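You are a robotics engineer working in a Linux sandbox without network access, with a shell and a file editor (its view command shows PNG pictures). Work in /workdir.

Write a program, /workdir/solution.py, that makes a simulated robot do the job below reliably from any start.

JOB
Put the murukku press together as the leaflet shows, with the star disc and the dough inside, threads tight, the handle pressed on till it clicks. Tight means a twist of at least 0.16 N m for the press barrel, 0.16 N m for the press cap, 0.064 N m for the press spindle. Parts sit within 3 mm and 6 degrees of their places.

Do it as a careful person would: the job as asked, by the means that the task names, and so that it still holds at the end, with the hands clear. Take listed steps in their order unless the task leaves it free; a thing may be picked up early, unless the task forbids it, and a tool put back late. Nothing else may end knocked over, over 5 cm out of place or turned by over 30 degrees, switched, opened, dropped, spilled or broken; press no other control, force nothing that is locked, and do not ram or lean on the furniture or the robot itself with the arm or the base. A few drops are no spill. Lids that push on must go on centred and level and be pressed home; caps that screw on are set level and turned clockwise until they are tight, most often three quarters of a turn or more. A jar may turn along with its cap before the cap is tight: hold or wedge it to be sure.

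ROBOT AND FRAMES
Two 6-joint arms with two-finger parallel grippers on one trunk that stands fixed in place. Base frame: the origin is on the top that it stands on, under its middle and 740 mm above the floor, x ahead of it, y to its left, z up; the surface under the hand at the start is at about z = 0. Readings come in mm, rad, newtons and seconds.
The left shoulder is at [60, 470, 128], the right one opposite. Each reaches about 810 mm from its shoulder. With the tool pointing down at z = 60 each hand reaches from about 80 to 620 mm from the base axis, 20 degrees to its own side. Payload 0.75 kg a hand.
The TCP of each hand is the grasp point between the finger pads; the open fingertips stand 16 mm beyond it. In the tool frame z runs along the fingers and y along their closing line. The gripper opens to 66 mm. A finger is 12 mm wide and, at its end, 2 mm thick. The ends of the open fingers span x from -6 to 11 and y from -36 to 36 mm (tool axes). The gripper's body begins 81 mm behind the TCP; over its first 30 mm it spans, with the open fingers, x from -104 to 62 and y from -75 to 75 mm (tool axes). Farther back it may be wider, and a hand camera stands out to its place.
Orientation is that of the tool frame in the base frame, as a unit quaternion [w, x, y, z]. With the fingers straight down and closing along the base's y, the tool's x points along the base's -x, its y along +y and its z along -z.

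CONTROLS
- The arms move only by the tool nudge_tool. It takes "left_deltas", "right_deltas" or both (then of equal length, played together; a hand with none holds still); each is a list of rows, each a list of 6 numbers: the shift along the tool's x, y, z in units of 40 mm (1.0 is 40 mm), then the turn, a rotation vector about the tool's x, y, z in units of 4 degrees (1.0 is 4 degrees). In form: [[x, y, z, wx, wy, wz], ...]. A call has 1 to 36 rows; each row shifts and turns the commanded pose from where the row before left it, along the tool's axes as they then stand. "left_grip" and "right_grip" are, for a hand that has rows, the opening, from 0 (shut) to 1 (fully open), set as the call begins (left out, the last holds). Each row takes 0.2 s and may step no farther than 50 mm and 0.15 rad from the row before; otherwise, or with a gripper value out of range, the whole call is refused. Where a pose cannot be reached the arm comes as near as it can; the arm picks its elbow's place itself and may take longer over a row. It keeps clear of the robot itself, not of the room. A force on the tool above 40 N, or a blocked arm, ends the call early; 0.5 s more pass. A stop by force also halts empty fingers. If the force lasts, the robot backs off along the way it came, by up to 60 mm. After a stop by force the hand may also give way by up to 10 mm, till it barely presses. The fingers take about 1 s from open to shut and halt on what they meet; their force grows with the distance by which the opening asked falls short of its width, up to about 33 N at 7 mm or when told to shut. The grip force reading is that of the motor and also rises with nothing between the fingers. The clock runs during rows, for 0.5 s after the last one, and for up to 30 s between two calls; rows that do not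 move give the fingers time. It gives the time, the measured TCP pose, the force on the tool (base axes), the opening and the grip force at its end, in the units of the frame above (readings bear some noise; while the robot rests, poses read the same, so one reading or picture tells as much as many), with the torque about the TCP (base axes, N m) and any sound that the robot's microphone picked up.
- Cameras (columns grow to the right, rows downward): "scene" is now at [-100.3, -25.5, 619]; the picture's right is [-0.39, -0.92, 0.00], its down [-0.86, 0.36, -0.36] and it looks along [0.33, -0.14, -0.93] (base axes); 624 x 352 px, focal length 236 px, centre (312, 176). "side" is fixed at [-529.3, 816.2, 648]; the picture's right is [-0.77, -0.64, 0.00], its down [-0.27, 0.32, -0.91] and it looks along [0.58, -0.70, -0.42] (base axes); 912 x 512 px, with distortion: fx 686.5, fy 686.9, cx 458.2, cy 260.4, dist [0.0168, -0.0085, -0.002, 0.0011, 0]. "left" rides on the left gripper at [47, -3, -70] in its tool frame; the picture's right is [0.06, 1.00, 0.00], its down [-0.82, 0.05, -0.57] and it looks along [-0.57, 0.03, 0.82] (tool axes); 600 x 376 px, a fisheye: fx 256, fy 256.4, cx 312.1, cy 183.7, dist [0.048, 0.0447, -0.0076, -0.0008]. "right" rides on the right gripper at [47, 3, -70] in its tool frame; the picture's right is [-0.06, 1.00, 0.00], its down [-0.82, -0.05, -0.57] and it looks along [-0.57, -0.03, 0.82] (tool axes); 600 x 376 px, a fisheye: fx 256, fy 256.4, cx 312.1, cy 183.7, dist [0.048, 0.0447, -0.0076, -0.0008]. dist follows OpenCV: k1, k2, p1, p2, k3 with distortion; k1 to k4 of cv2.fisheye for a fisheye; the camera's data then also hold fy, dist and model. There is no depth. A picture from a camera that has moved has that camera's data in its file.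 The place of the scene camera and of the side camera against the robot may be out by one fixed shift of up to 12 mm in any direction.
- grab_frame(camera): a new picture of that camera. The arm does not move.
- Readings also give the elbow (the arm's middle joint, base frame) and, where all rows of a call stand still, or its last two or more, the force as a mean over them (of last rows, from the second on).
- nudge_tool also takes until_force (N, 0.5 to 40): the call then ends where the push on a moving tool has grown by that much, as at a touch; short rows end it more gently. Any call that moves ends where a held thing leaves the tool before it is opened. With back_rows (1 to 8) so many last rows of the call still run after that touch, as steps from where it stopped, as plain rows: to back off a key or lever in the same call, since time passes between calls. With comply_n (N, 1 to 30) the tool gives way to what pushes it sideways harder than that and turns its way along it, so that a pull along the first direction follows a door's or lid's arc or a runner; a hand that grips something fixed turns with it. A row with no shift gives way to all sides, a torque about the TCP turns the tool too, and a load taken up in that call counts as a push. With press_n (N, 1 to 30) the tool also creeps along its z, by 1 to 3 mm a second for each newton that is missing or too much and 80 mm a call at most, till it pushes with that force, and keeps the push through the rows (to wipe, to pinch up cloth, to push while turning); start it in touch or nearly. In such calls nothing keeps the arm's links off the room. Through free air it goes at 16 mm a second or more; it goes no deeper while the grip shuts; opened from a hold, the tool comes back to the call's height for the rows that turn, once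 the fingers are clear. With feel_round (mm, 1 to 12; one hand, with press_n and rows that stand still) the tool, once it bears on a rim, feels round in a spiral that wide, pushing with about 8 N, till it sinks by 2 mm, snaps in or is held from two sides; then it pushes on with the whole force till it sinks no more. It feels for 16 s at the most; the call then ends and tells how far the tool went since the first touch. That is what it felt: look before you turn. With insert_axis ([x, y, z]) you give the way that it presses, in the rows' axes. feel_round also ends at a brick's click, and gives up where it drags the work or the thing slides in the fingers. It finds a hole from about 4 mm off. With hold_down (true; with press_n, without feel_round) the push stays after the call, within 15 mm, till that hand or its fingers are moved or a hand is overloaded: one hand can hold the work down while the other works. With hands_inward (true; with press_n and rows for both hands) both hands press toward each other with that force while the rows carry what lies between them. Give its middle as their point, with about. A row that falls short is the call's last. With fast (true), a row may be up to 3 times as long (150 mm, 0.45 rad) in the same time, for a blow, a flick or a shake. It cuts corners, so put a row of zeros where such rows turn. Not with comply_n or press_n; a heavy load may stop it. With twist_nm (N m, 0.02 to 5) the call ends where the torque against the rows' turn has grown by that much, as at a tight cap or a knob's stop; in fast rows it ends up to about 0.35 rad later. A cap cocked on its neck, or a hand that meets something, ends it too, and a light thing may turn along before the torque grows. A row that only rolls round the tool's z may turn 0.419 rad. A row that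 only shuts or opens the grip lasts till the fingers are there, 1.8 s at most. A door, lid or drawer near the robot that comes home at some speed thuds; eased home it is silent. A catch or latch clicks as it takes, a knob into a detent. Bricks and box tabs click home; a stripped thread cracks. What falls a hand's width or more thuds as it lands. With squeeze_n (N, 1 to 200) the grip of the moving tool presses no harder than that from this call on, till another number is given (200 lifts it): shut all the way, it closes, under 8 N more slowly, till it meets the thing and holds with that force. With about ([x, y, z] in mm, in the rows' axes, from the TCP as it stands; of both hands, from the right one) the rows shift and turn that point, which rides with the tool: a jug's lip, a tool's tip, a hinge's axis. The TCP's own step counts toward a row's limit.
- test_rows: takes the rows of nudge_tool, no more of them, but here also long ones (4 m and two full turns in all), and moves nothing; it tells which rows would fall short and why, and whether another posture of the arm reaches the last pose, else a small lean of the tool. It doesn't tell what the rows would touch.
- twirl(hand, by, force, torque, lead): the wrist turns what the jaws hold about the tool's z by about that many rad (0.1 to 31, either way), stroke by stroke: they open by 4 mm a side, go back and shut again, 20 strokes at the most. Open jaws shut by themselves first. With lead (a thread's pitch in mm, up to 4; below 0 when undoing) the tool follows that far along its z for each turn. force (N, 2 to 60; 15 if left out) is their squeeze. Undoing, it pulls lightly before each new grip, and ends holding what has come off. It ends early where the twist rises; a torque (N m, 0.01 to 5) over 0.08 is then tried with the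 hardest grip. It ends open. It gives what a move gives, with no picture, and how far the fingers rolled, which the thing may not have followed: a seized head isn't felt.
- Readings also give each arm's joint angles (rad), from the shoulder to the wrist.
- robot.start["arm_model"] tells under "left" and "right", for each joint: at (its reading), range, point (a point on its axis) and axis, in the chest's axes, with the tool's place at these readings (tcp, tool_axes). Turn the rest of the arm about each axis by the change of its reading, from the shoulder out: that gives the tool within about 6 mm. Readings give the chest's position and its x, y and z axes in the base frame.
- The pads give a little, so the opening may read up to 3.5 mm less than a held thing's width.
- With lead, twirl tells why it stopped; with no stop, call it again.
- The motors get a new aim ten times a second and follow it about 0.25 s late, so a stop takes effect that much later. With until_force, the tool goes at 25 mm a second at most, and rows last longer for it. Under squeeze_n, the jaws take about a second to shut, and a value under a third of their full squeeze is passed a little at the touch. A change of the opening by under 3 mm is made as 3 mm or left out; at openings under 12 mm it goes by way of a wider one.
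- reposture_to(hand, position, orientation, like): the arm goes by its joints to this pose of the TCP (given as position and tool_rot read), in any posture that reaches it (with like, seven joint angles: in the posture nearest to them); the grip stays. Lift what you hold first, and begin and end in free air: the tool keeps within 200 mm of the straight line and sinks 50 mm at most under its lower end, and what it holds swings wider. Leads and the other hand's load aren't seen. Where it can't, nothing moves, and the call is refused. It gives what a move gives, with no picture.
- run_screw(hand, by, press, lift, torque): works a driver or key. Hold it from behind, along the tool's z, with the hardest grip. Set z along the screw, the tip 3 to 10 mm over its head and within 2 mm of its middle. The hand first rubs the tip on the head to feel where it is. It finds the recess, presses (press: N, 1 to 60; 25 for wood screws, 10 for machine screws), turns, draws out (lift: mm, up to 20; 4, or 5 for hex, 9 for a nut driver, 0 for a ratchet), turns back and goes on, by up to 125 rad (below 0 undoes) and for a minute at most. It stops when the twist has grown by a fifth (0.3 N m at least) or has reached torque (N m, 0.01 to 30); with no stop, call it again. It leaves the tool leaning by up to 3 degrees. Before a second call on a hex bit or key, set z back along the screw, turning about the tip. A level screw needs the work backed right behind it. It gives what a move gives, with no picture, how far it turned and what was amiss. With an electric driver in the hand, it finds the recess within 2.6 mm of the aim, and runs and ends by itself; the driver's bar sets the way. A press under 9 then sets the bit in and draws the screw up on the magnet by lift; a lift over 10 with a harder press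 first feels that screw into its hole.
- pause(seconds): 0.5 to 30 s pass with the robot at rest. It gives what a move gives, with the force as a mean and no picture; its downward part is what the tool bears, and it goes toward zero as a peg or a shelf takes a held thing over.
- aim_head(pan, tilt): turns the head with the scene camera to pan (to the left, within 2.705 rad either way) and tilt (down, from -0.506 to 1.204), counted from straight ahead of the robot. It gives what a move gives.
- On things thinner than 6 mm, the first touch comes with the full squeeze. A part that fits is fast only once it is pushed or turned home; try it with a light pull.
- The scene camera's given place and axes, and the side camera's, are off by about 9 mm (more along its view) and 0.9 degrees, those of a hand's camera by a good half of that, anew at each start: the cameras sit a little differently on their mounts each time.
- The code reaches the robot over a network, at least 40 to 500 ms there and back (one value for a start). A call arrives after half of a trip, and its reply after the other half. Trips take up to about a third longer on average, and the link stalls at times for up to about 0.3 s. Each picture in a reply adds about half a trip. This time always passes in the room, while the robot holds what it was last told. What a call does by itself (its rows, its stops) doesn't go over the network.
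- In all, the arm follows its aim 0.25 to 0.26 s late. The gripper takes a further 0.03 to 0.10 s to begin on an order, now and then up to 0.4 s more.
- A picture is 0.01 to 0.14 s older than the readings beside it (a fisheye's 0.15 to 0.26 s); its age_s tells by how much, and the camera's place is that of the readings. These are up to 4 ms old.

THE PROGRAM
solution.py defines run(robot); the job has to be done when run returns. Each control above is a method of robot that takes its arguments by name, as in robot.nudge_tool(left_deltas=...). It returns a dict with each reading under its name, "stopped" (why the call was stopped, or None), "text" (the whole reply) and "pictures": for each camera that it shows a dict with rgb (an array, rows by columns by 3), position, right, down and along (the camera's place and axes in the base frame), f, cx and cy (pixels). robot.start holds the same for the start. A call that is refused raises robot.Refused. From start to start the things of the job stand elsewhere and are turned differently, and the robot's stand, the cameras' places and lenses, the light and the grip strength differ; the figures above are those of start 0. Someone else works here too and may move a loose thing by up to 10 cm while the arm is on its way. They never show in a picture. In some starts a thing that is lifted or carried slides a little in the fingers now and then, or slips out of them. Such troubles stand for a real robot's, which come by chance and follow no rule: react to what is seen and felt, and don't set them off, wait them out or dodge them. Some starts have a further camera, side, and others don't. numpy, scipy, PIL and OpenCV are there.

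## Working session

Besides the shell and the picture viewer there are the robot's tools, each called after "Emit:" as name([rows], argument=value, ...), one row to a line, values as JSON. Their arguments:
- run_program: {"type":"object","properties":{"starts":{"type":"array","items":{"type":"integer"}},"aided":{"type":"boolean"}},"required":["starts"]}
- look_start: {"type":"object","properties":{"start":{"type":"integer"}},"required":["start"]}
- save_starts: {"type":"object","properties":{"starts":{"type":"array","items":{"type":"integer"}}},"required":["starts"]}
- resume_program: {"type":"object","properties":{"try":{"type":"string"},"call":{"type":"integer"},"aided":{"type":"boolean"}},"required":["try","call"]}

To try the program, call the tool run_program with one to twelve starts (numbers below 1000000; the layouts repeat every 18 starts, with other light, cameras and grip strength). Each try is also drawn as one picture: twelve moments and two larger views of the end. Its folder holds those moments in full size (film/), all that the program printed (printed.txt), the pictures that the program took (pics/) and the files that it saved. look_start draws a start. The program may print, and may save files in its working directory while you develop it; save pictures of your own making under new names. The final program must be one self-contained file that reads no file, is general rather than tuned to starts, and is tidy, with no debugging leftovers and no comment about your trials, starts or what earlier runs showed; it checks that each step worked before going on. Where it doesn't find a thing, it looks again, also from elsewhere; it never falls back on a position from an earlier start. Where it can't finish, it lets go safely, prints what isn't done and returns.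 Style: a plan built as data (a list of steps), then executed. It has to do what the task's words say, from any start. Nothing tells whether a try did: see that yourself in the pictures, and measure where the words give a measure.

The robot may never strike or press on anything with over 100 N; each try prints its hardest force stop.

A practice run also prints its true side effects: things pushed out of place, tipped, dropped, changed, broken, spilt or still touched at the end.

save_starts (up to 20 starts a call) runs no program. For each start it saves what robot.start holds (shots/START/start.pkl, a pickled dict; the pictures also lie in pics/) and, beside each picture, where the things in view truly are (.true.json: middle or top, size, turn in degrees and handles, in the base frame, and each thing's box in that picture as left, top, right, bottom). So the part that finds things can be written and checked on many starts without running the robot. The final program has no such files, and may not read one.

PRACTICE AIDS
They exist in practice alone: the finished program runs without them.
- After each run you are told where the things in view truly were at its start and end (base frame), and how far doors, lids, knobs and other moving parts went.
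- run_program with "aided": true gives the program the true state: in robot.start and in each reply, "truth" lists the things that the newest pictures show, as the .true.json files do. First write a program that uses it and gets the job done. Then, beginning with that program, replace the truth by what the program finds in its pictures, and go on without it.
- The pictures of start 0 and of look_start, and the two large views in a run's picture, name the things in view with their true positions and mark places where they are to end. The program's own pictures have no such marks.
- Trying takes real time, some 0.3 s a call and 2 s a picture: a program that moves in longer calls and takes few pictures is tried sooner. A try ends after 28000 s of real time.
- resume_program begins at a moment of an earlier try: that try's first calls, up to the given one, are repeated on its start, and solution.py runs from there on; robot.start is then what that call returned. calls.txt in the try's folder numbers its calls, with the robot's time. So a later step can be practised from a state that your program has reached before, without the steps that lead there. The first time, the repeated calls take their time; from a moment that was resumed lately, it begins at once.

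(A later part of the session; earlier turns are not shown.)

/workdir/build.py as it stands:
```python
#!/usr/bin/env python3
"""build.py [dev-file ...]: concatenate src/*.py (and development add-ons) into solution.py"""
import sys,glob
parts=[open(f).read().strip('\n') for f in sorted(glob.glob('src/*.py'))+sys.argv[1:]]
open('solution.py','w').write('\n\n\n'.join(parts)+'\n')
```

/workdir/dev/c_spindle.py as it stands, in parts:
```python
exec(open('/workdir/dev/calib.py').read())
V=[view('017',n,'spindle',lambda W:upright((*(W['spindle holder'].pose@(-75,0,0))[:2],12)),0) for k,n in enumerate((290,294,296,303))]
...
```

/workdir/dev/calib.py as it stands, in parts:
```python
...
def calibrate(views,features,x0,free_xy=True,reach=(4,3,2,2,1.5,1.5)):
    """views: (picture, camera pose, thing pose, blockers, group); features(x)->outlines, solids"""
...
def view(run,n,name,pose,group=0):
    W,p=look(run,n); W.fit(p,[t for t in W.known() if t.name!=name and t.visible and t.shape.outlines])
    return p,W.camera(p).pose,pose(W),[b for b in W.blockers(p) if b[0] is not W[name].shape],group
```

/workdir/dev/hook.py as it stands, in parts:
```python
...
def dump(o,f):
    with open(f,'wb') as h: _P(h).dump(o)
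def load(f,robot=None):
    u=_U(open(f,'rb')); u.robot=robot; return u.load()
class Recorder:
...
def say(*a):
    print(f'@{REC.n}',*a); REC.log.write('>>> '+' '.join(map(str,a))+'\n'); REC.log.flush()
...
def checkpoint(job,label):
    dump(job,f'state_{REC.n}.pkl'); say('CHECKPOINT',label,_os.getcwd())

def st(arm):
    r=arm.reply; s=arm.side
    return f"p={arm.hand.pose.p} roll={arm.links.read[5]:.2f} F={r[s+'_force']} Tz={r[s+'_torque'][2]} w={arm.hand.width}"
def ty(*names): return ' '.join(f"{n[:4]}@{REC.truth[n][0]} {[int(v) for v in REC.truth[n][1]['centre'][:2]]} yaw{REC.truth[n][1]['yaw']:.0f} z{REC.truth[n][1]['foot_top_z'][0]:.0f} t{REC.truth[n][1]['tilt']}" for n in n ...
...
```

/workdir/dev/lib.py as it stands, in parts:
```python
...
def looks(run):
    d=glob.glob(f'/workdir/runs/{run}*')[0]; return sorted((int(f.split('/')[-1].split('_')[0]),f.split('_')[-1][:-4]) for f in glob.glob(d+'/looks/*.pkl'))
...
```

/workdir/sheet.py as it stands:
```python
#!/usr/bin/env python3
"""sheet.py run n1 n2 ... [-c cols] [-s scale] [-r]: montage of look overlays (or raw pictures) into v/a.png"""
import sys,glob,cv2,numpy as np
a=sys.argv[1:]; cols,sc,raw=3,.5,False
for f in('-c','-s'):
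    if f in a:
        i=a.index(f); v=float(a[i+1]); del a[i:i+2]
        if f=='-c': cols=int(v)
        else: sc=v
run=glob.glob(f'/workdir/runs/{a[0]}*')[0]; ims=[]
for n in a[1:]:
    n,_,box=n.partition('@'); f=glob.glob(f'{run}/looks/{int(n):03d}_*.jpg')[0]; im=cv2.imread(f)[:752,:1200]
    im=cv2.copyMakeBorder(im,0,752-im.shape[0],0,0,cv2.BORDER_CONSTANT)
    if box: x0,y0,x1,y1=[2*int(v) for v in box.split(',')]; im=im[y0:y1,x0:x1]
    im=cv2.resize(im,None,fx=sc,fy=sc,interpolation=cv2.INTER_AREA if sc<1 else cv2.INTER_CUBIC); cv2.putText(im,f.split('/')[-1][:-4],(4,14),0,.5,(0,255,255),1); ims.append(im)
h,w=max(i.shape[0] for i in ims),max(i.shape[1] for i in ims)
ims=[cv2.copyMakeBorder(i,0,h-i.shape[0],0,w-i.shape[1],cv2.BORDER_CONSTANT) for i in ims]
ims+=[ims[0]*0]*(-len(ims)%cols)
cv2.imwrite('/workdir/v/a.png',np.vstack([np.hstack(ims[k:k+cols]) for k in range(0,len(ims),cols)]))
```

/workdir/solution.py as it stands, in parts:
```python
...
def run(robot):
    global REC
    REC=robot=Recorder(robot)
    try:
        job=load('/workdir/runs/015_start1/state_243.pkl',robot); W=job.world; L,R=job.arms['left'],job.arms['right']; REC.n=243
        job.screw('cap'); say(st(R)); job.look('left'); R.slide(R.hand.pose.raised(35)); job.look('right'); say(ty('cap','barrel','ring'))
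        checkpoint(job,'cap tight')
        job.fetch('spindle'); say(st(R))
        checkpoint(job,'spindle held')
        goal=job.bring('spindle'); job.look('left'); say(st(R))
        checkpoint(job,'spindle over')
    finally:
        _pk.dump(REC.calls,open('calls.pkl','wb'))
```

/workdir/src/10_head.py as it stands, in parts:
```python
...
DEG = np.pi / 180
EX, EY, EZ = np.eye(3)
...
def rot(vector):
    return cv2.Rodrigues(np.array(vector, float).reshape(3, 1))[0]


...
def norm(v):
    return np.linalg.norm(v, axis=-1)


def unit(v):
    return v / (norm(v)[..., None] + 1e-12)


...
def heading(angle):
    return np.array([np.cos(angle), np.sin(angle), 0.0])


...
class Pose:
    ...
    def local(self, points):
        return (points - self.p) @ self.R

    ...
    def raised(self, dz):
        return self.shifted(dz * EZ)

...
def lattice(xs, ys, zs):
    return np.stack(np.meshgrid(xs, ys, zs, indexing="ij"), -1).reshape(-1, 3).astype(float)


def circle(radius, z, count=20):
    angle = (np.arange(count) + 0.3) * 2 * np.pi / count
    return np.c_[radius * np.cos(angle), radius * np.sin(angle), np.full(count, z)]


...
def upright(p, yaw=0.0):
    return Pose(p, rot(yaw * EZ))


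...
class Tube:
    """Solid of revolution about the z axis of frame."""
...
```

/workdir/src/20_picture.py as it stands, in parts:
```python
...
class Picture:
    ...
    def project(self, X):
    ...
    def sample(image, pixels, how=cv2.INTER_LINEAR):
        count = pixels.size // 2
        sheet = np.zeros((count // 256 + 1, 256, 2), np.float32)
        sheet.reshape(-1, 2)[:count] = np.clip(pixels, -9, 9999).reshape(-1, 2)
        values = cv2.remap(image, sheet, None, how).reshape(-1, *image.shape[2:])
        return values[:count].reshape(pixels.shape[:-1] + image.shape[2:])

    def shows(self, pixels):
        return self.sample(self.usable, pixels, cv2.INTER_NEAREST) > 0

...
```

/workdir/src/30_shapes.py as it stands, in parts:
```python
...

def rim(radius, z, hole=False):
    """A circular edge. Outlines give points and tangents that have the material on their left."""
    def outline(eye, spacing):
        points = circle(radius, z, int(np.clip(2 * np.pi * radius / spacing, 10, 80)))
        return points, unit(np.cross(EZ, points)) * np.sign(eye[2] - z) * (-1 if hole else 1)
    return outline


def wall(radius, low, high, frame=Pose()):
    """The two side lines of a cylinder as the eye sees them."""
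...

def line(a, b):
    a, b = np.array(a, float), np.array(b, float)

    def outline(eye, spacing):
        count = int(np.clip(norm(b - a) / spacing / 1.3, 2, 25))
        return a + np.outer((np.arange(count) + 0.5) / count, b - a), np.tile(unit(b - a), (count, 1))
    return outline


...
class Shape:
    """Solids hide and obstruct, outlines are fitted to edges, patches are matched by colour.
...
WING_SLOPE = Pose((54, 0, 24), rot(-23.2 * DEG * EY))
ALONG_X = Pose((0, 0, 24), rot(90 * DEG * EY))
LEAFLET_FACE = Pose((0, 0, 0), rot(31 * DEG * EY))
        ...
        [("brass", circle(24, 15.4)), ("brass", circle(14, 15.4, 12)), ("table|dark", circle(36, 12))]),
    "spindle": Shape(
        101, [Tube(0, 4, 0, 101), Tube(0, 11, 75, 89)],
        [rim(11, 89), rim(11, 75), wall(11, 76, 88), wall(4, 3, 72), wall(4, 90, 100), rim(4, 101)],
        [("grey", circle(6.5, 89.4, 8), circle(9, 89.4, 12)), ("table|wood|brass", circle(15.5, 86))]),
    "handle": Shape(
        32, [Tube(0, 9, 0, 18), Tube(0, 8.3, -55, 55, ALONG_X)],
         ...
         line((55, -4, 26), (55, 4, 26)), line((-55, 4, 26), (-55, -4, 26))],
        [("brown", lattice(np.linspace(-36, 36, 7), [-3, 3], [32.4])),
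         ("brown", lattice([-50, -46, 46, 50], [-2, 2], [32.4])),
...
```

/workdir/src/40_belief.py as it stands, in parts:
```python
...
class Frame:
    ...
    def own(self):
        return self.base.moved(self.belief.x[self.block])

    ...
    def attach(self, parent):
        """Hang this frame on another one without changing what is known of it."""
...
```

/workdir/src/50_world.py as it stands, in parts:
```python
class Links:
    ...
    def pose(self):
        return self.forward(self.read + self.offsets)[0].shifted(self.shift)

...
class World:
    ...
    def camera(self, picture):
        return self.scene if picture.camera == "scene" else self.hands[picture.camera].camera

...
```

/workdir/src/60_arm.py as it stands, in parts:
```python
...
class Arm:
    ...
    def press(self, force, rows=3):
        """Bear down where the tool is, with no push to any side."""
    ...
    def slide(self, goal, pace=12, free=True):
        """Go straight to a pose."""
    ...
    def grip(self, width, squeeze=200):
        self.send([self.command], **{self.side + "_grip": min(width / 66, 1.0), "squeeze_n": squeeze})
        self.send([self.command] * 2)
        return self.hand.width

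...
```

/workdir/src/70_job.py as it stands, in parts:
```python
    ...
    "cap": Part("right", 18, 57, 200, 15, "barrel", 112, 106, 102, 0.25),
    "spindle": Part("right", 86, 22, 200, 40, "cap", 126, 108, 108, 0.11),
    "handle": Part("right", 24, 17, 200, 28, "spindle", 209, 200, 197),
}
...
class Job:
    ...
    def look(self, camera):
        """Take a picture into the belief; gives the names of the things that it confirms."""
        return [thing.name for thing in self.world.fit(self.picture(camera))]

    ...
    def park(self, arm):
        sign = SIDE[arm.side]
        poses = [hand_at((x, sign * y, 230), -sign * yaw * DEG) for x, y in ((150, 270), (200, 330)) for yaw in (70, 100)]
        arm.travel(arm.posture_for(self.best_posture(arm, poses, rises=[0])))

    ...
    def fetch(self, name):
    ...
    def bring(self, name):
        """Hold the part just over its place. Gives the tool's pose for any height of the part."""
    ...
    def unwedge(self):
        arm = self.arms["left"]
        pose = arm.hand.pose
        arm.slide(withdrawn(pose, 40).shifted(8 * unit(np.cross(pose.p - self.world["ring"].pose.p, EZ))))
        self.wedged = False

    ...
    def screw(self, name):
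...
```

View /workdir/v/a.png

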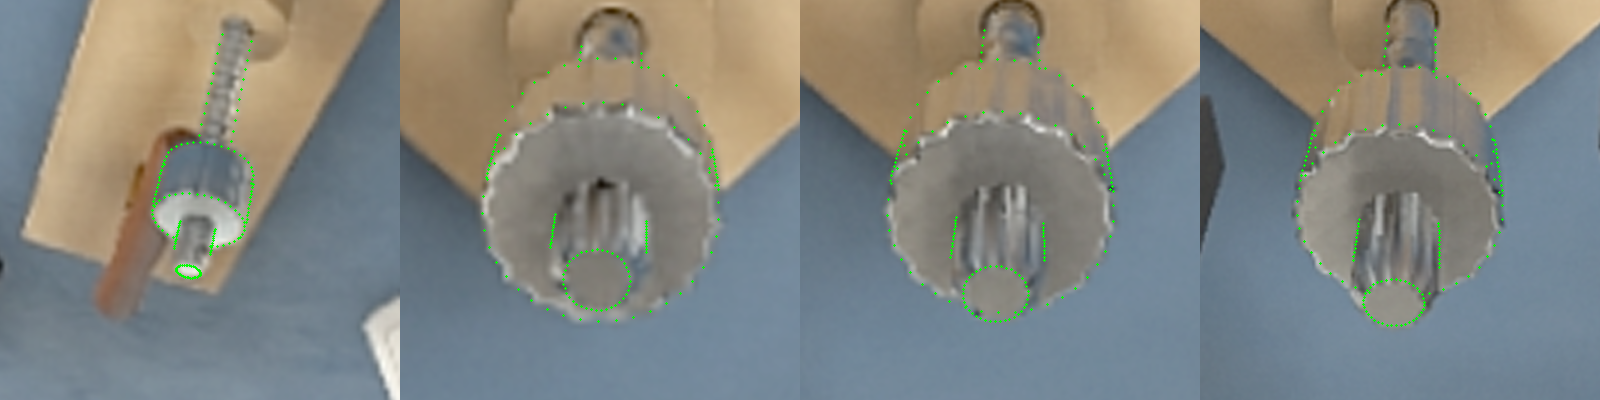

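```bash
cd /workdir && python3 - <<'E'
s=open('src/30_shapes.py').read()
old=s[s.index('    "spindle": Shape('):s.index('    "handle": Shape(')]
new='''    "spindle": Shape(
        101, [Tube(0, 4, 0, 97), Tube(0, 2.7, 97, 101), Tube(0, 10.8, 72.4, 87.2)],
        [rim(10.8, 87.2), rim(10.8, 72.4), wall(11, 73, 86), wall(4, 3, 70), wall(4.1, 88, 96), rim(2.7, 101)],
        [("grey", circle(6.5, 87.6, 8), circle(9, 87.6, 12)), ("table|wood|brass", circle(15.5, 84))]),
'''
open('src/30_shapes.py','w').write(s.replace(old,new))
s=open('src/70_job.py').read()
s=s.replace('"cap", 126, 108, 108, 0.11','"cap", 128, 112, 108, 0.11')
open('src/70_job.py','w').write(s)
E
cat > dev/e6.py <<'E'
def run(robot):
    global REC
    REC=robot=Recorder(robot)
    try:
        job=load('/workdir/runs/017_start1/state_308.pkl',robot); W=job.world; L,R=job.arms['left'],job.arms['right']; REC.n=308
        goal=job.bring('spindle'); say(st(R))
        for h in (122,116,110,104):
            R.slide(goal(h),4,free=False); job.look('right'); z=W['spindle'].pose.p[2]; say(h,st(R),z,ty('spindle','ring'))
            if z>h+4: break
        R.press(4); checkpoint(job,'spindle set')
        job.screw('spindle'); job.look('right'); say(st(R),ty('spindle','piston','ring'))
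        checkpoint(job,'spindle tight')
        job.fetch('handle'); say(st(R))
        checkpoint(job,'handle held')
    finally:
        _pk.dump(REC.calls,open('calls.pkl','wb'))
E
./build.py dev/hook.py dev/e6.py; ls runs/017_start1; tail -3 runs/017_start1/calls.txt
```

```text
calls.log
calls.pkl
calls.txt
film
film.png
looks
pics
printed.txt
solution.py
state_290.pkl
state_308.pkl
state_320.pkl
318 601.0 s nudge_tool
319 601.1 s grab_frame
320 601.4 s grab_frame
```

Emit:
resume_program(try="017_start1", call=308, aided=true)

```text
start 1: the program ran to its end; ended at 811 s after 110 calls; force stops 0; side effects: mp handle is still touched; picture: runs/018_start1/film.png
truly, at the start (base frame, mm): press foot ring middle [113.0, -11.0, 12.0], turned -106.0 degrees; star disc middle [30.0, 237.0, 28.0], turned -95.0 degrees; roll of dough middle [325.0, 175.0, 40.0], turned -81.0 degrees; press piston middle [40.0, -187.0, 16.0], turned -79.0 degrees; press barrel middle [223.0, 17.0, 53.0], turned -96.0 degrees; press cap middle [67.0, -269.0, 13.0], turned -88.0 degrees; press spindle middle [159.0, -195.0, 63.0], turned -78.0 degrees; press handle middle [183.0, -308.0, 28.0], turned -78.0 degrees; murukku press leaflet middle [416.0, -160.0, 133.0], turned -96.0 degrees; steel saucer middle [325.0, 175.0, 6.0], turned -81.0 degrees; spindle holder middle [175.0, -268.0, 19.0], turned -78.0 degrees; ribbon disc middle [23.0, 154.0, 28.0], turned -95.0 degrees; disc holder middle [30.0, 237.0, 13.0], turned -95.0 degrees; fine-hole disc middle [37.0, 319.0, 28.0], turned -95.0 degrees
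truly, at the end (base frame, mm): press foot ring middle [103.0, -8.0, 12.0], turned -125.0 degrees; press barrel middle [103.0, -8.0, 60.0], turned -124.0 degrees; press cap middle [103.0, -8.0, 115.0], turned -85.0 degrees; press spindle middle [103.0, -8.0, 160.0], turned 108.0 degrees; press handle middle [182.0, -307.0, 56.0], turned -78.0 degrees; spindle holder middle [175.0, -268.0, 19.0], turned -78.0 degrees; ribbon disc middle [23.0, 154.0, 28.0], turned -95.0 degrees; steel saucer middle [325.0, 175.0, 6.0], turned -81.0 degrees; disc holder middle [30.0, 237.0, 13.0], turned -95.0 degrees; murukku press leaflet middle [416.0, -160.0, 133.0], turned -96.0 degrees; fine-hole disc middle [37.0, 319.0, 28.0], turned -95.0 degrees
@324 bring spindle  est[  0.2   0.1 131.1] t0.6 own[ 0.4 -0.  87.4] | spin@324 [104, -9] yaw107 z133 t0 ring@324 [103, -10] yaw-125 z0 t0
@324 p=[107.3  -7.3 219. ] roll=-2.78 F=[-0.1, 2.2, -0.2] Tz=0.01 w=20.4
@326 122 p=[107.4  -6.2 210.4] roll=-2.78 F=[-1.3, 0.4, 1.4] Tz=-0.03 w=20.4 122.96349079988137 spin@326 [104, -9] yaw107 z125 t0 ring@326 [103, -10] yaw-125 z0 t0
@328 116 p=[106.7  -7.  206.7] roll=-2.78 F=[1.0, -0.3, 10.7] Tz=-0.02 w=20.4 119.31055048099232 spin@328 [103, -9] yaw108 z121 t0 ring@328 [103, -9] yaw-126 z0 t0
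@330 110 p=[106.7  -7.  206.6] roll=-2.78 F=[-1.0, -0.4, 13.0] Tz=-0.03 w=20.4 119.17247399976799 spin@330 [104, -9] yaw108 z121 t0 ring@330 [103, -9] yaw-125 z0 t0
@331 CHECKPOINT spindle set /workdir/runs/018_start1
@350 wind_back spindle  est[ -0.1  -0.  116.2] t0.0 own[ -0.1  -0.  116.2] | spin@350 [103, -9] yaw-177 z118 t0 ring@350 [103, -9] yaw-126 z0 t0
@367 wind_back spindle  est[ -0.1  -0.  113.6] t0.1 own[ -0.1  -0.  113.6] | spin@367 [103, -9] yaw-109 z115 t0 ring@367 [103, -9] yaw-126 z0 t0
@389 wind_back spindle  est[ -0.    0.  110.4] t0.1 own[ -0.    0.  110.4] | spin@389 [103, -9] yaw-40 z111 t0 ring@389 [103, -9] yaw-126 z0 t0
   [391] stopped in row 25 (right hand): the torque grew by the amount asked; the commanded pose is now the measured one
   [393] stopped in row 7 (right hand): the torque grew by the amount asked; the commanded pose is now the measured one
@397 screw spindle 18.90181331527398 est[  0.    0.  109.2] t0.2 own[  0.    0.  109.2] | spin@397 [103, -8] yaw108 z109 t0 ring@397 [103, -8] yaw-125 z0 t0
@398 p=[106.5  -6.2 215.4] roll=0.85 F=[0.5, 2.9, 0.8] Tz=-0.01 w=65.6 spin@398 [103, -8] yaw108 z109 t0 pist@325 [104, -9] yaw-98 z77 t0 ring@398 [103, -8] yaw-125 z0 t0
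@398 CHECKPOINT spindle tight /workdir/runs/018_start1
@418 fetch handle  est[-201.2 -235.6   38.2] t0.4 own[ 0.1 -0.2 24.6] | hand@418 [182, -307] yaw-78 z39 t0 ring@418 [103, -8] yaw-125 z0 t0
@418 p=[ 186.7 -305.6   63.6] roll=-0.87 F=[0.2, 0.4, -0.8] Tz=0.07 w=16.7
@418 CHECKPOINT handle held /workdir/runs/018_start1
```

```bash
cd /workdir; cut -c1-250 runs/018_start1/calls.log | grep -v "grab_frame" | sed 's/nudge_tool //; s/gripper_force.*//; s/_deltas//' | grep -E "LOOK|twist|^3(3[2-6]|5[1-3]|9[0-5]) "; python3 sheet.py 018_start1 $(ls runs/018_start1/looks/*.jpg | sed 's/.*\///; s/_.*//' | tail -6) -c 3 -s .5
```

```text
   LOOK looks/311_right d=[ 0.2 -0.1 -0.8][-0.   0.2  0. ] cap:0.96[3.6,3.2,0.3] spin:0.88[,2.8,2.1,-1.4] MISS []
   LOOK looks/318_right d=[-0.2  0.2 -0.1][ 0.1 -0.1 -0. ] cap:0.81[3.7,2.9,0.3] spin:0.80[,2.9,3.7,-1.1] ring:0.98[3.4,2.7,0.5] MISS []
   LOOK looks/324_right d=[-0.1 -0.2 -0.1][-0. -0.  0.] cap:0.86[3.8,3.1,0.3] spin:0.82[,2.8,1.9,-1.9] ring:0.99[3.4,3.,0.5] MISS []
   LOOK looks/326_right d=[-0.1 -0.1 -0. ][ 0. -0.  0.] cap:0.79[3.9,3.3,0.3] spin:0.84[,3.,,2.8,-1.5] ring:0.96[3.5,3.1,0.5] MISS []
   LOOK looks/328_right d=[-0.1 -0.2 -0.1][-0. -0.  0.] cap:0.78[4.,2.4,0.2] spin:0.84[,3.3,2.1,-2.2] ring:1.00[3.6,2.3,0.5] MISS []
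   LOOK looks/330_right d=[-0.  -0.1 -0. ][ 0. -0.  0.] cap:0.79[4.,2.5,0.2] spin:0.80[,2.3,2.5,-2.3] ring:1.00[3.6,2.3,0.5] MISS []
332 {'right': 5} t=617.7 position=[102.0, -12.3, 208.6] force=[-0.4, -2.3, 8.5] torque=[-0.09, 0.01, -0.01] width=20.4 
333 {'right': 34, 'twist_nm': 0.06} t=627.9 position=[102.1, -12.4, 205.2] force=[-0.9, -3.8, 3.4] torque=[0.05, -0.07, 0.08] width=20.4 
334 {'right': 5} t=629.5 position=[102.1, -12.6, 205.2] force=[0.5, 0.8, 3.2] torque=[0.02, -0.05, -0.04] width=20.4 
335 {'right': 1, 'right_grip': 1.0, 'squeeze_n': 200} t=630.9 position=[102.1, -12.6, 205.2] force=[-0.1, -0.2, 0.5] torque=[-0.07, 0.0, -0.01] width=66.0 
336 {'right': 2} t=631.9 position=[102.1, -12.6, 205.2] force=[-0.4, 0.5, 0.6] torque=[-0.03, 0.0, -0.04] width=66.0 
   LOOK looks/340_left d=[0.  0.1 0. ][-0. -0.  0.] ring:0.78[2.9,2.1,0.5] MISS []
   LOOK looks/341_right d=[ 0.1  0.1 -0.5][0.1 0.  0.1] cap:0.78[3.4,2.3,0.3] spin:0.75[,3.3,2.2,-0.6] spinH:1.00 ring:0.97[2.9,2.1,0.5] MISS []
   LOOK looks/345_right d=[-0.  -0.5 -0. ][-0.2  0.  -0.1] cap:0.75[3.4,2.3,0.3] spin:0.83[,3.2,2.2,-0.8] spinH:1.00 ring:0.94[2.9,2.1,0.5] MISS []
351 {'right': 5} t=664.9 position=[101.7, -13.6, 205.9] force=[-1.1, -0.5, 4.3] torque=[-0.08, 0.0, 0.0] width=20.7 
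352 {'right': 34, 'twist_nm': 0.06} t=674.3 position=[102.3, -13.5, 202.6] force=[0.6, -2.6, 0.8] torque=[0.12, 0.03, 0.04] width=20.7 
353 {'right': 5} t=675.9 position=[102.4, -13.6, 202.6] force=[1.3, 2.7, 3.7] torque=[0.1, 0.02, 0.03] width=20.7 
   LOOK looks/359_left d=[-0.   0.1  0.1][-0. -0.  0.] ring:0.79[2.8,1.8,0.5] MISS []
   LOOK looks/360_right d=[-0.1 -0.4 -0.2][-0.1  0.   0. ] cap:0.79[3.4,2.2,0.5] spin:0.78[,3.3,2.2,-0.2] spinH:1.00 ring:0.96[2.9,2.,0.5] MISS []
   LOOK looks/364_right d=[-0.  -0.1 -0.1][-0. -0. -0.] cap:0.82[3.4,2.2,0.5] spin:0.79[,3.3,2.1,-0.4] spinH:1.00 ring:0.96[2.9,1.9,0.5] MISS []
369 {'right': 35, 'twist_nm': 0.06} t=717.9 position=[101.2, -12.4, 199.1] force=[-0.2, 2.1, 0.4] torque=[0.07, 0.15, 0.06] width=20.7 
   LOOK looks/376_left d=[-0.   0.   0.1][ 0. -0.  0.] ring:0.81[2.8,1.8,0.5] MISS []
   LOOK looks/377_right d=[-0.2 -0.3 -0.2][-0.  0.  0.] cap:0.78[3.4,2.2,0.6] spin:0.81[,3.3,2.2,-0.4] spinH:1.00 ring:0.97[2.8,1.9,0.5] MISS []
   LOOK looks/380_right d=[-0.  -0.2 -0.1][-0.1  0.   0. ] cap:0.76[3.4,2.2,0.7] spin:0.82[,3.3,2.2,-0.6] spinH:1.00 ring:0.99[2.9,1.9,0.5] MISS []
390 {'right': 5} t=760.1 position=[102.3, -12.6, 197.3] force=[-0.9, -0.8, 2.6] torque=[0.1, 0.01, -0.05] width=20.4 
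391 {'right': 34, 'twist_nm': 0.06} t=766.6 position=[101.9, -13.2, 195.0] force=[0.2, -1.0, 2.2] torque=[0.1, -0.03, -0.11] width=20.4 
392 {'right': 5} t=768.2 position=[102.0, -12.8, 195.0] force=[-0.5, -2.2, 9.1] torque=[-0.11, 0.1, -0.02] width=20.4 
393 {'right': 20, 'twist_nm': 0.11} t=771.7 position=[101.5, -12.4, 194.9] force=[0.0, 0.3, 4.1] torque=[-0.03, 0.02, -0.05] width=20.4 
394 {'right': 5} t=773.3 position=[101.6, -12.2, 194.9] force=[-0.3, -1.5, 0.5] torque=[-0.15, -0.04, -0.06] width=20.4 
395 {'right': 1, 'right_grip': 1.0, 'squeeze_n': 200} t=774.7 position=[101.7, -11.1, 195.0] force=[-0.3, -1.2, -1.5] torque=[0.03, 0.03, -0.03] width=65.6 
   LOOK looks/398_right d=[0.6 0.1 0.1][ 0.1  0.  -0.1] cap:0.68[3.7,1.6,0.7] spin:0.83[,3.5,1.8,-0.4] discH:1.00 spinH:1.00 ring:1.00[3.2,1.4,0.5] MISS []
   LOOK looks/402_right d=[ 0.5 -0.4 -0.3][-0.  -0.1  0.1] hand:0.58[,4.1,2.,-0.3] spinH:1.00 ring:0.96[3.2,1.4,0.5] sauc:1.00 MISS []
   LOOK looks/405_right d=[ 0.  -0.4 -0.3][-0.  0. -0.] hand:0.56[,4.1,2.5,-0.3] spinH:1.00 ring:0.98[3.2,1.4,0.5] MISS []
   LOOK looks/408_right d=[ 0.2 -0.3 -0.2][ 0.1 -0.   0. ] hand:0.47[,4.1,1.8,-0.3] spinH:1.00 ring:0.92[3.2,1.4,0.5] MISS []
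   LOOK looks/418_right d=[ 0. -0. -0.][-0. -0. -0.] hand:0.46[,4.9,1.3,-1.1] ring:0.95[3.2,1.3,0.5] spinH:1.00 MISS []
```

View /workdir/v/a.png

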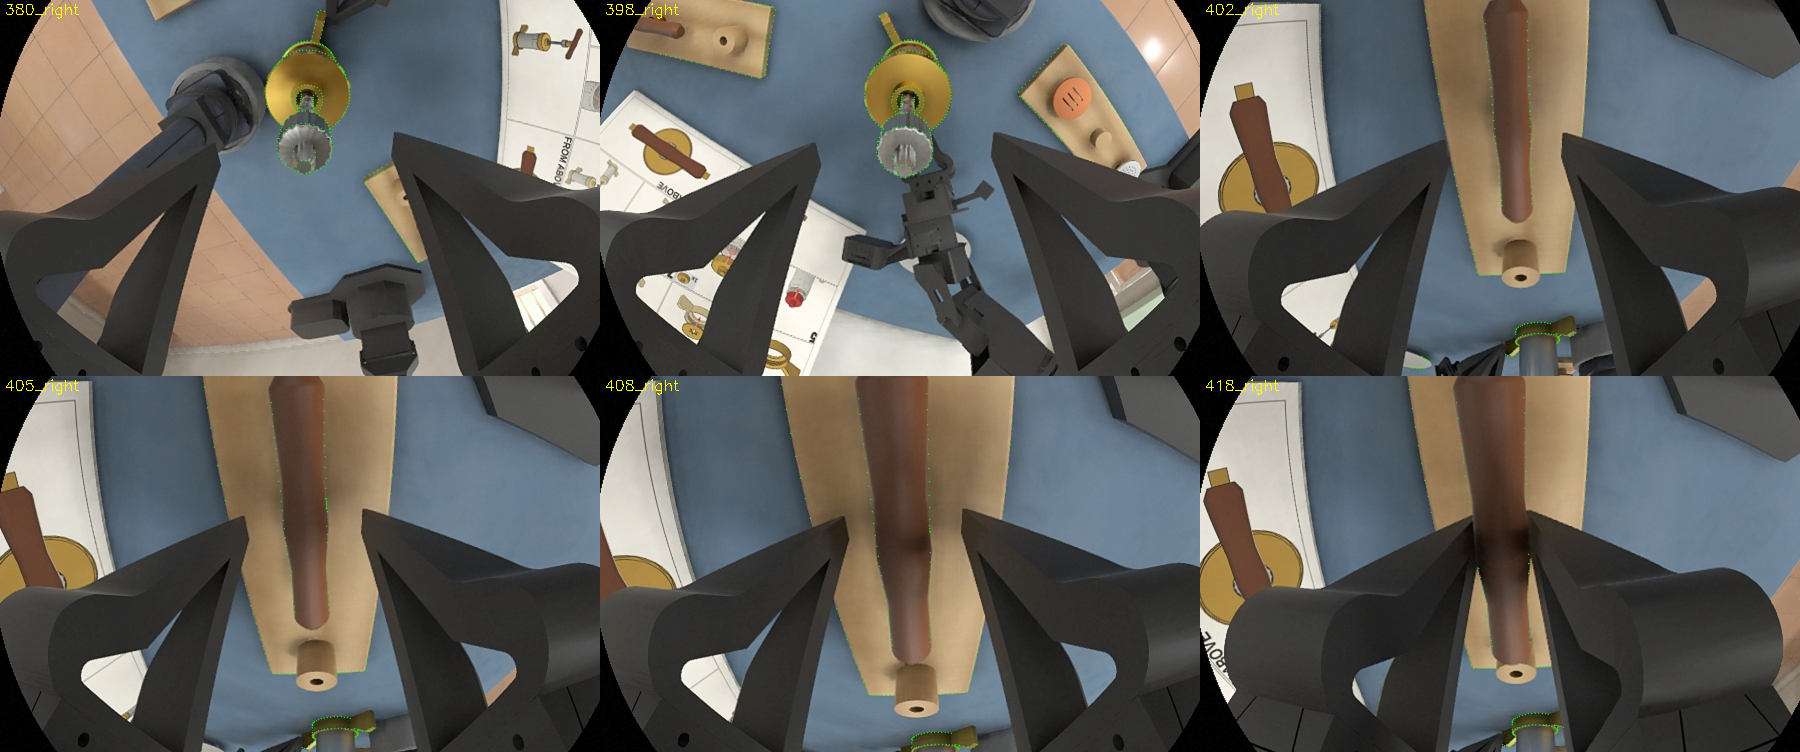

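```bash
cd /workdir && cat > dev/c_handle0.py <<'E'
exec(open('/workdir/dev/calib.py').read())
ims=[]
for run,n in [('018',402),('018',405),('017',294),('017',296)]+[('015_start1',n) for n,c in looks('015_start1') if c=='right']:
    W,p=look(run,n); cam=W.camera(p).pose; pose=W['handle'].pose; e=pose.local(cam.p)
    if not p.shows(p.project(cam.local(pose@np.array([[-45,0,24],[45,0,24.]])))).any() or norm(e)>330: continue
    if len(ims)>9: break
    v=unit(np.cross(EX,e-24*EZ)); v*=np.sign(v[2]) if abs(v[2])>.2 else 1
    xs=np.arange(-64,64,1/7); ys=np.arange(16,-26,-1/7)[:,None]
    X=xs[None,:,None]*EX+ys[...,None]*v+24*EZ
    im=p.sample((255*(p.rgb[...,::-1]/255.)**.7).astype(np.uint8),p.project(cam.local(pose@X)),cv2.INTER_CUBIC).copy()
    for k in range(-60,61,10): im[::8,int((k+64)*7)]=(0,255,0)
    for k in (-8,0,8): im[int((16-k)*7),::8]=(0,255,0)
    cv2.putText(im,f'{run} {n} {e.round()}',(4,14),0,.5,(0,255,255),1); ims.append(im)
ims+=[ims[0]*0]*(len(ims)%2)
cv2.imwrite('/workdir/v/a.png',np.vstack([np.hstack(ims[k:k+2]) for k in range(0,len(ims),2)]))
E
OMP_NUM_THREADS=1 python3 dev/c_handle0.py
```

```text
(no output)
```

View /workdir/v/a.png

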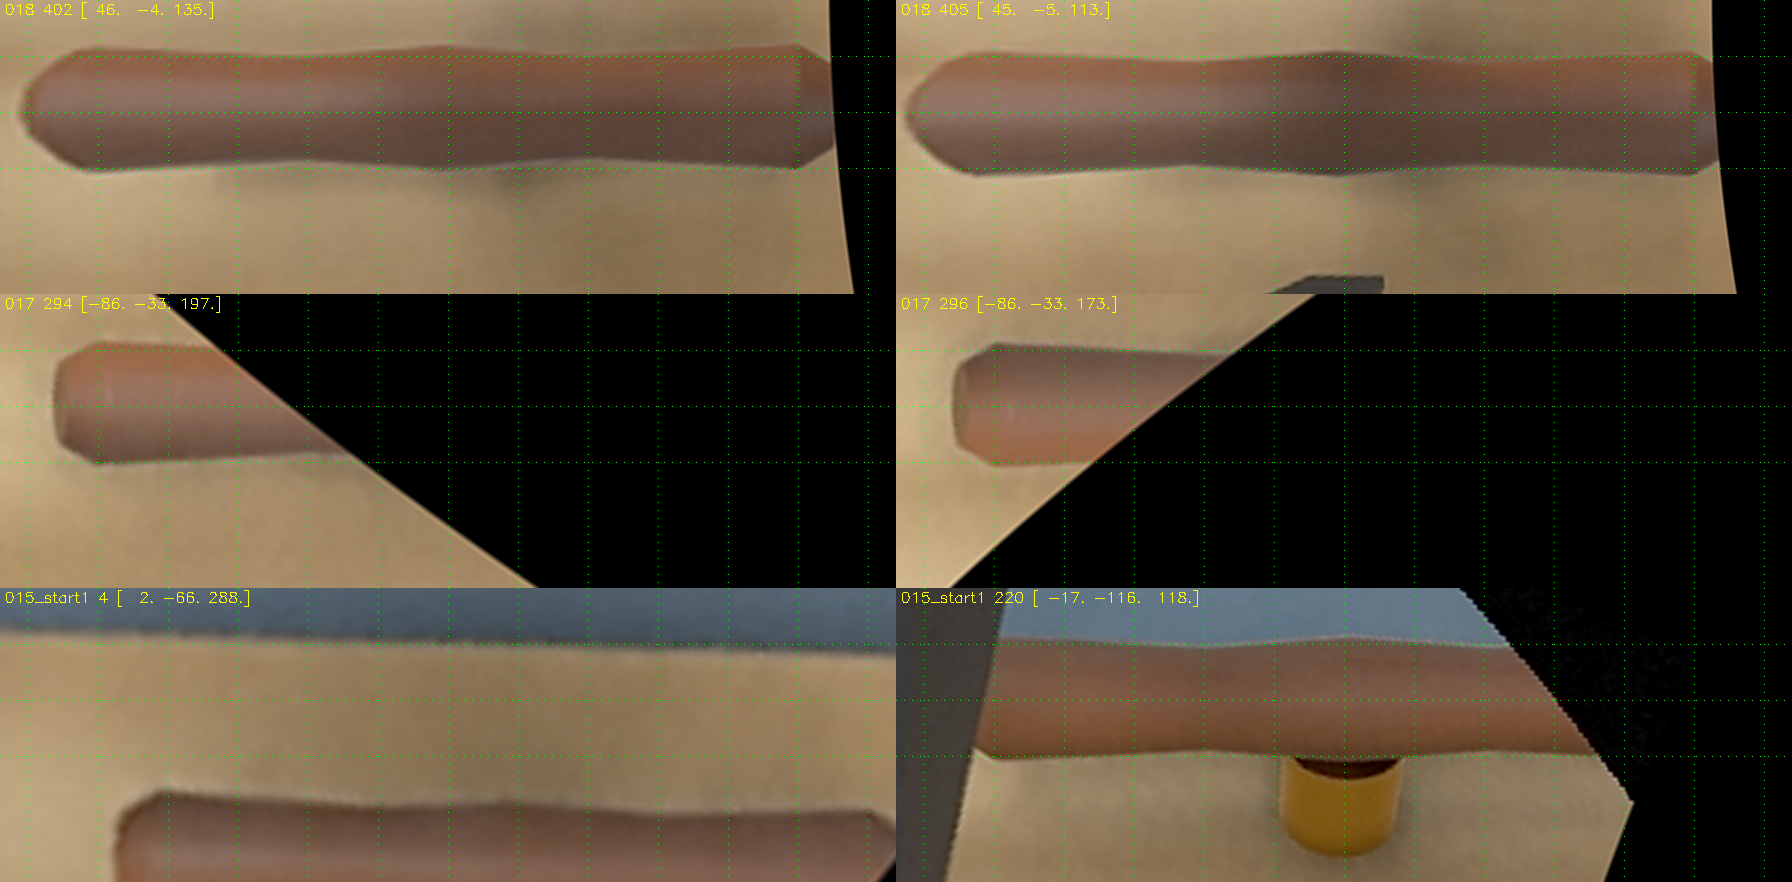

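```bash
cd /workdir && python3 - <<'E'
s=open('src/30_shapes.py').read()
old=s[s.index('def rim('):s.index('def line(')]
new='''def rim(radius, z, hole=False, frame=Pose()):
    """A circular edge. Outlines give points and tangents that have the material on their left."""
    def outline(eye, spacing):
        points = circle(radius, z, int(np.clip(2 * np.pi * radius / spacing, 10, 80)))
        tangents = unit(np.cross(EZ, points)) * np.sign(frame.local(eye)[2] - z) * (-1 if hole else 1)
        return frame @ points, tangents @ frame.R.T
    return outline


def wall(radius, low, high, frame=Pose(), flare=0.0):
    """The two side lines of a cylinder as the eye sees them; flare widens it toward its high end."""
    def outline(eye, spacing):
        eye = frame.local(eye)
        away, abreast = np.hypot(*eye[:2]), radius + flare * (eye[2] - low) / (high - low)
        if away < 1.25 * abs(abreast):
            return np.zeros((0, 3)), np.zeros((0, 3))
        seen = (high - low) * away / norm(eye - (low + high) / 2 * EZ)
        count = int(np.clip(seen / spacing, 1, 25))
        shares = (np.arange(count)[:, None] + 0.5) / count
        points, tangents = [], []
        for side in (1, -1):
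            out = heading(np.arctan2(eye[1], eye[0]) + side * np.arccos(abreast / away))
            along = flare * out + (high - low) * EZ
            points.append(radius * out + low * EZ + shares * along)
            tangents.append(np.tile(side * unit(along), (count, 1)))
        return frame @ np.vstack(points), np.vstack(tangents) @ frame.R.T
    return outline


'''
s=s.replace(old,new)
open('src/30_shapes.py','w').write(s)
E
cat > dev/c_handle.py <<'E'
exec(open('/workdir/dev/calib.py').read())
def P(W): return upright((*W['handle'].pose.p[:2],12.3),W['handle'].pose.yaw)
V=[view('018',n,'handle',P,k) for k,n in enumerate((402,405,408))]+[view('015_start1',220,'handle',P,5)]
def F(x):
    z,r0,r1,r2,r3,rh,x1,x2=x; o=[rim(rh,0),wall(rh,1,11)]; so=[Tube(0,rh,0,16)]
    for f in (Pose((0,0,z),rot(90*DEG*EY)),Pose((0,0,z),rot(-90*DEG*EY))):
        o+=[wall(r0,0,x1,f,r1-r0),wall(r1,x1,x2,f,r2-r1),wall(r2,x2,55,f,r3-r2),rim(r3,55,frame=f)]
        so+=[Tube(0,r1,0,x2,f),Tube(0,r2-.4,x2-8,x2,f),Tube(0,r3,0,55,f)]
    return o,so
print(calibrate(V,F,np.array([23.5,8.8,7.4,8.8,5.3,8,20,50])))
E
OMP_NUM_THREADS=1 python3 dev/c_handle.py
```

```text
Traceback (most recent call last):
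  File "/workdir/dev/c_handle.py", line 10, in <module>
    print(calibrate(V,F,np.array([23.5,8.8,7.4,8.8,5.3,8,20,50])))
          ~~~~~~~~~^^^^^^^^^^^^^^^^^^^^^^^^^^^^^^^^^^^^^^^^^^^^^^
  File "<string>", line 28, in calibrate
  File "<string>", line 26, in res
  File "<string>", line 18, in pts
IndexError: boolean index did not match indexed array along axis 0; size of axis is 0 but size of corresponding boolean axis is 50
```

View /workdir/v/a.png

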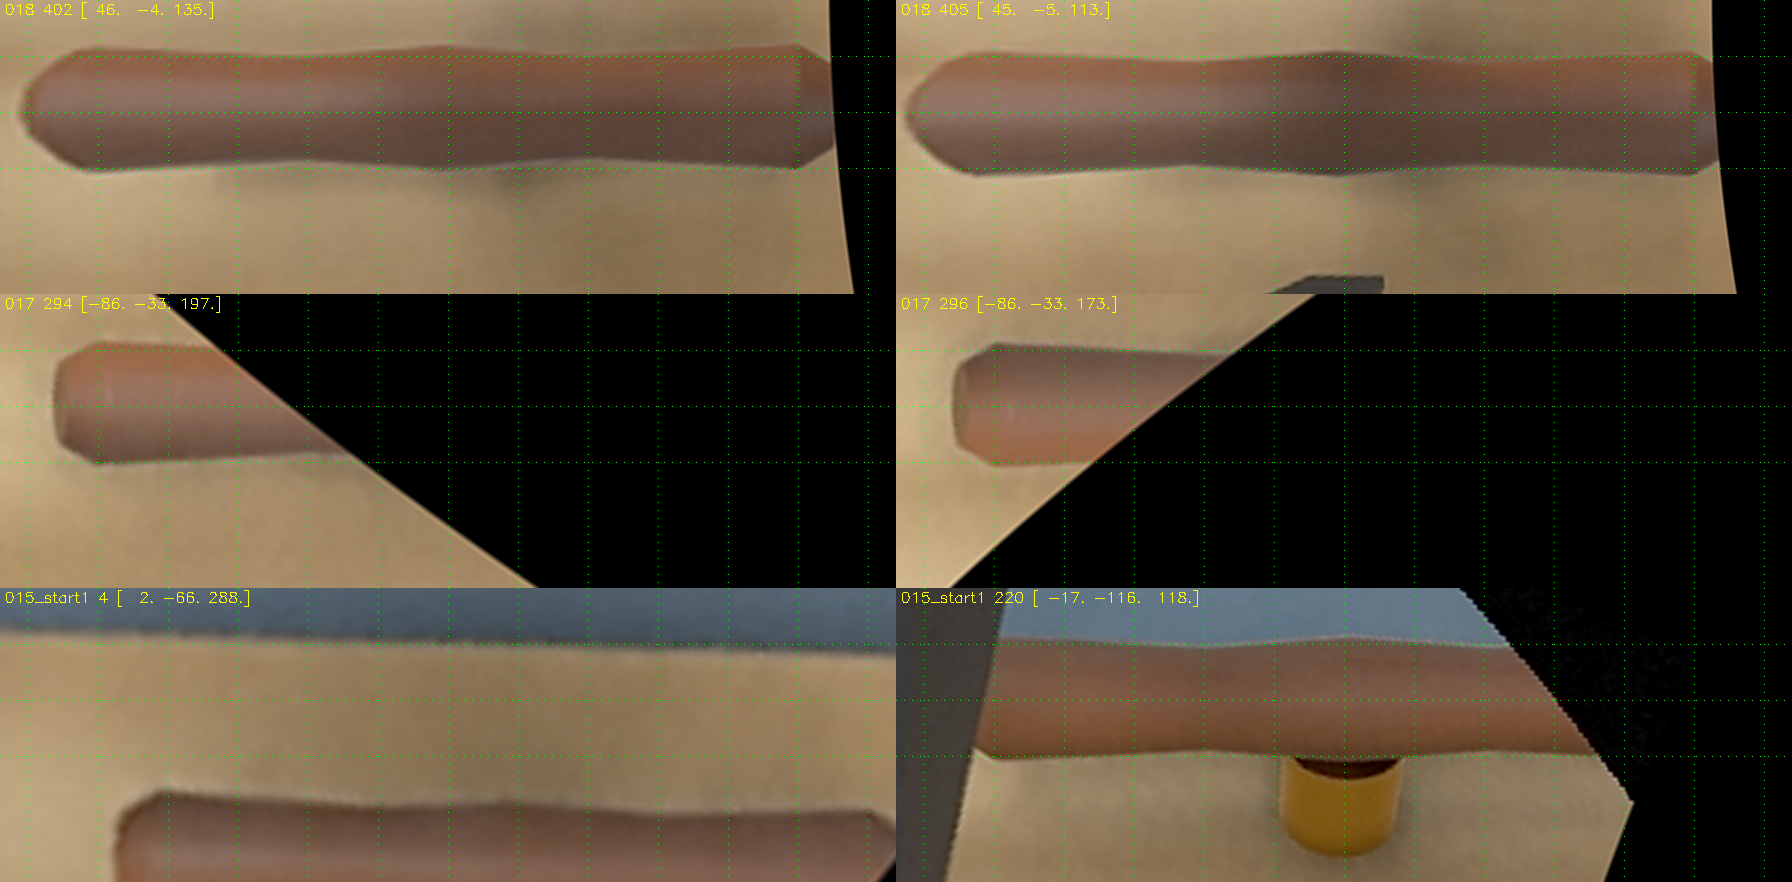

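```bash
cd /workdir && sed -i 's/wall(r2,x2,55,f,r3-r2),//' dev/c_handle.py && OMP_NUM_THREADS=1 python3 dev/c_handle.py
```

```text
(array([23.2,  8.9,  7.3,  8.9,  6.1,  8.9, 19.8, 50.1]), array([ 0.1, -0.7,  0. ,  0.2,  0. , -0.6, -0.7, -1. ]), array([0.1, 0. , 0. , 0.1, 0.1, 0. , 0.3, 1.7]))
```

View /workdir/v/a.png

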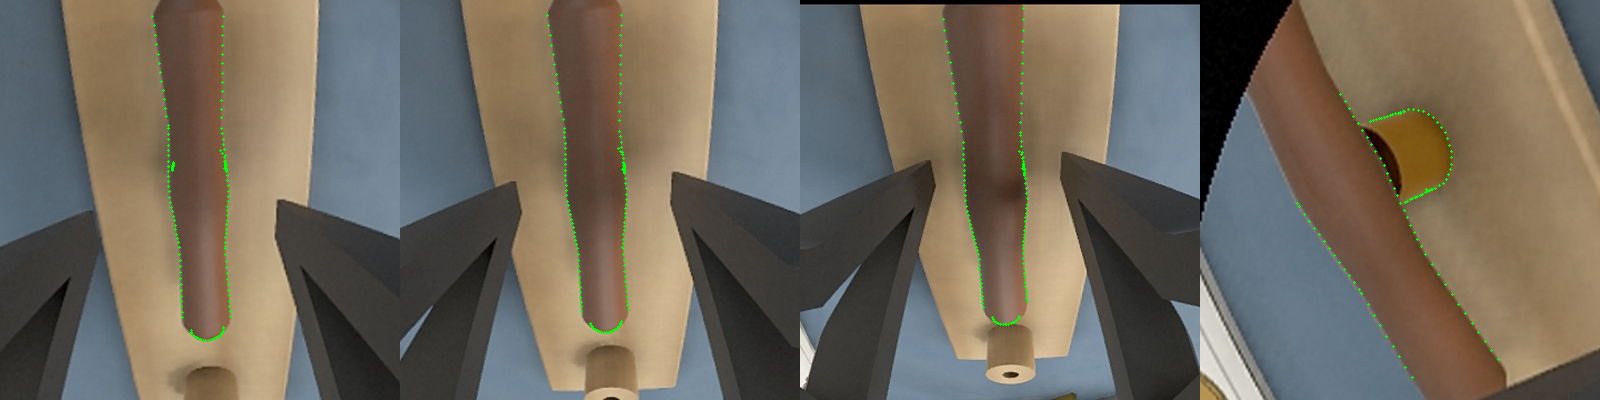

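```bash
cd /workdir && python3 - <<'E'
s=open('src/30_shapes.py').read()
old=s[s.index('    "handle": Shape('):s.index('        [("brown", lattice(np.linspace(-36')]
new='''    "handle": Shape(
        32, [Tube(0, 8.8, 0, 16)] + [solid for half in BAR for solid in (
            Tube(0, 7.4, 0, 50, half), Tube(0, 8.4, 0, 6, half), Tube(0, 8.5, 42, 50, half), Tube(0, 6, 50, 55, half))],
        [rim(8.9, 0), wall(8.9, 1, 11)] + [outline for half in BAR for outline in (
            wall(8.9, 0, 20, half, -1.6), wall(7.3, 20, 50, half, 1.6), wall(8.9, 50, 55, half, -2.9),
            rim(6, 55, frame=half))],
'''
s=s.replace(old,new).replace('ALONG_X = Pose((0, 0, 24), rot(90 * DEG * EY))','BAR = [Pose((0, 0, 23.4), rot(turn * DEG * EY)) for turn in (90, -90)]')
open('src/30_shapes.py','w').write(s)
s=open('src/70_job.py').read()
s=s.replace('"cap", 128, 112, 108, 0.11','"cap", 128, 121, 109, 0.11').replace('"spindle", 209, 200, 197','"spindle", 210, 200, 197')
open('src/70_job.py','w').write(s)
E
cat > dev/e6.py <<'E'
def run(robot):
    global REC
    REC=robot=Recorder(robot)
    try:
        job=load('/workdir/runs/018_start1/state_398.pkl',robot); W=job.world; L,R=job.arms['left'],job.arms['right']; REC.n=398
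        job.fetch('handle')
        goal=job.bring('handle'); say(st(R))
        checkpoint(job,'handle over')
        for h in (207,202,197):
            R.slide(goal(h),4,free=False); job.look('right'); z=W['handle'].pose.p[2]; say(h,st(R),z,ty('handle','ring'))
            if z>h+4: break
        for f in (5,10,15,20,25):
            R.press(f); job.look('right'); say(f,st(R),W['handle'].pose.p[2],W['handle'].own.p,ty('handle','ring'))
            if 'click' in R.reply['text']: break
        R.press(0); R.grip(50); R.hand.held=None; W['handle'].attach(W['ring']); R.slide(R.hand.pose.raised(40)); job.look('right'); say(ty('handle','spindle','ring'))
        job.unwedge(); job.park(L); job.park(R); job.look('scene')
    finally:
        _pk.dump(REC.calls,open('calls.pkl','wb'))
E
./build.py dev/hook.py dev/e6.py
```

```text
(no output)
```

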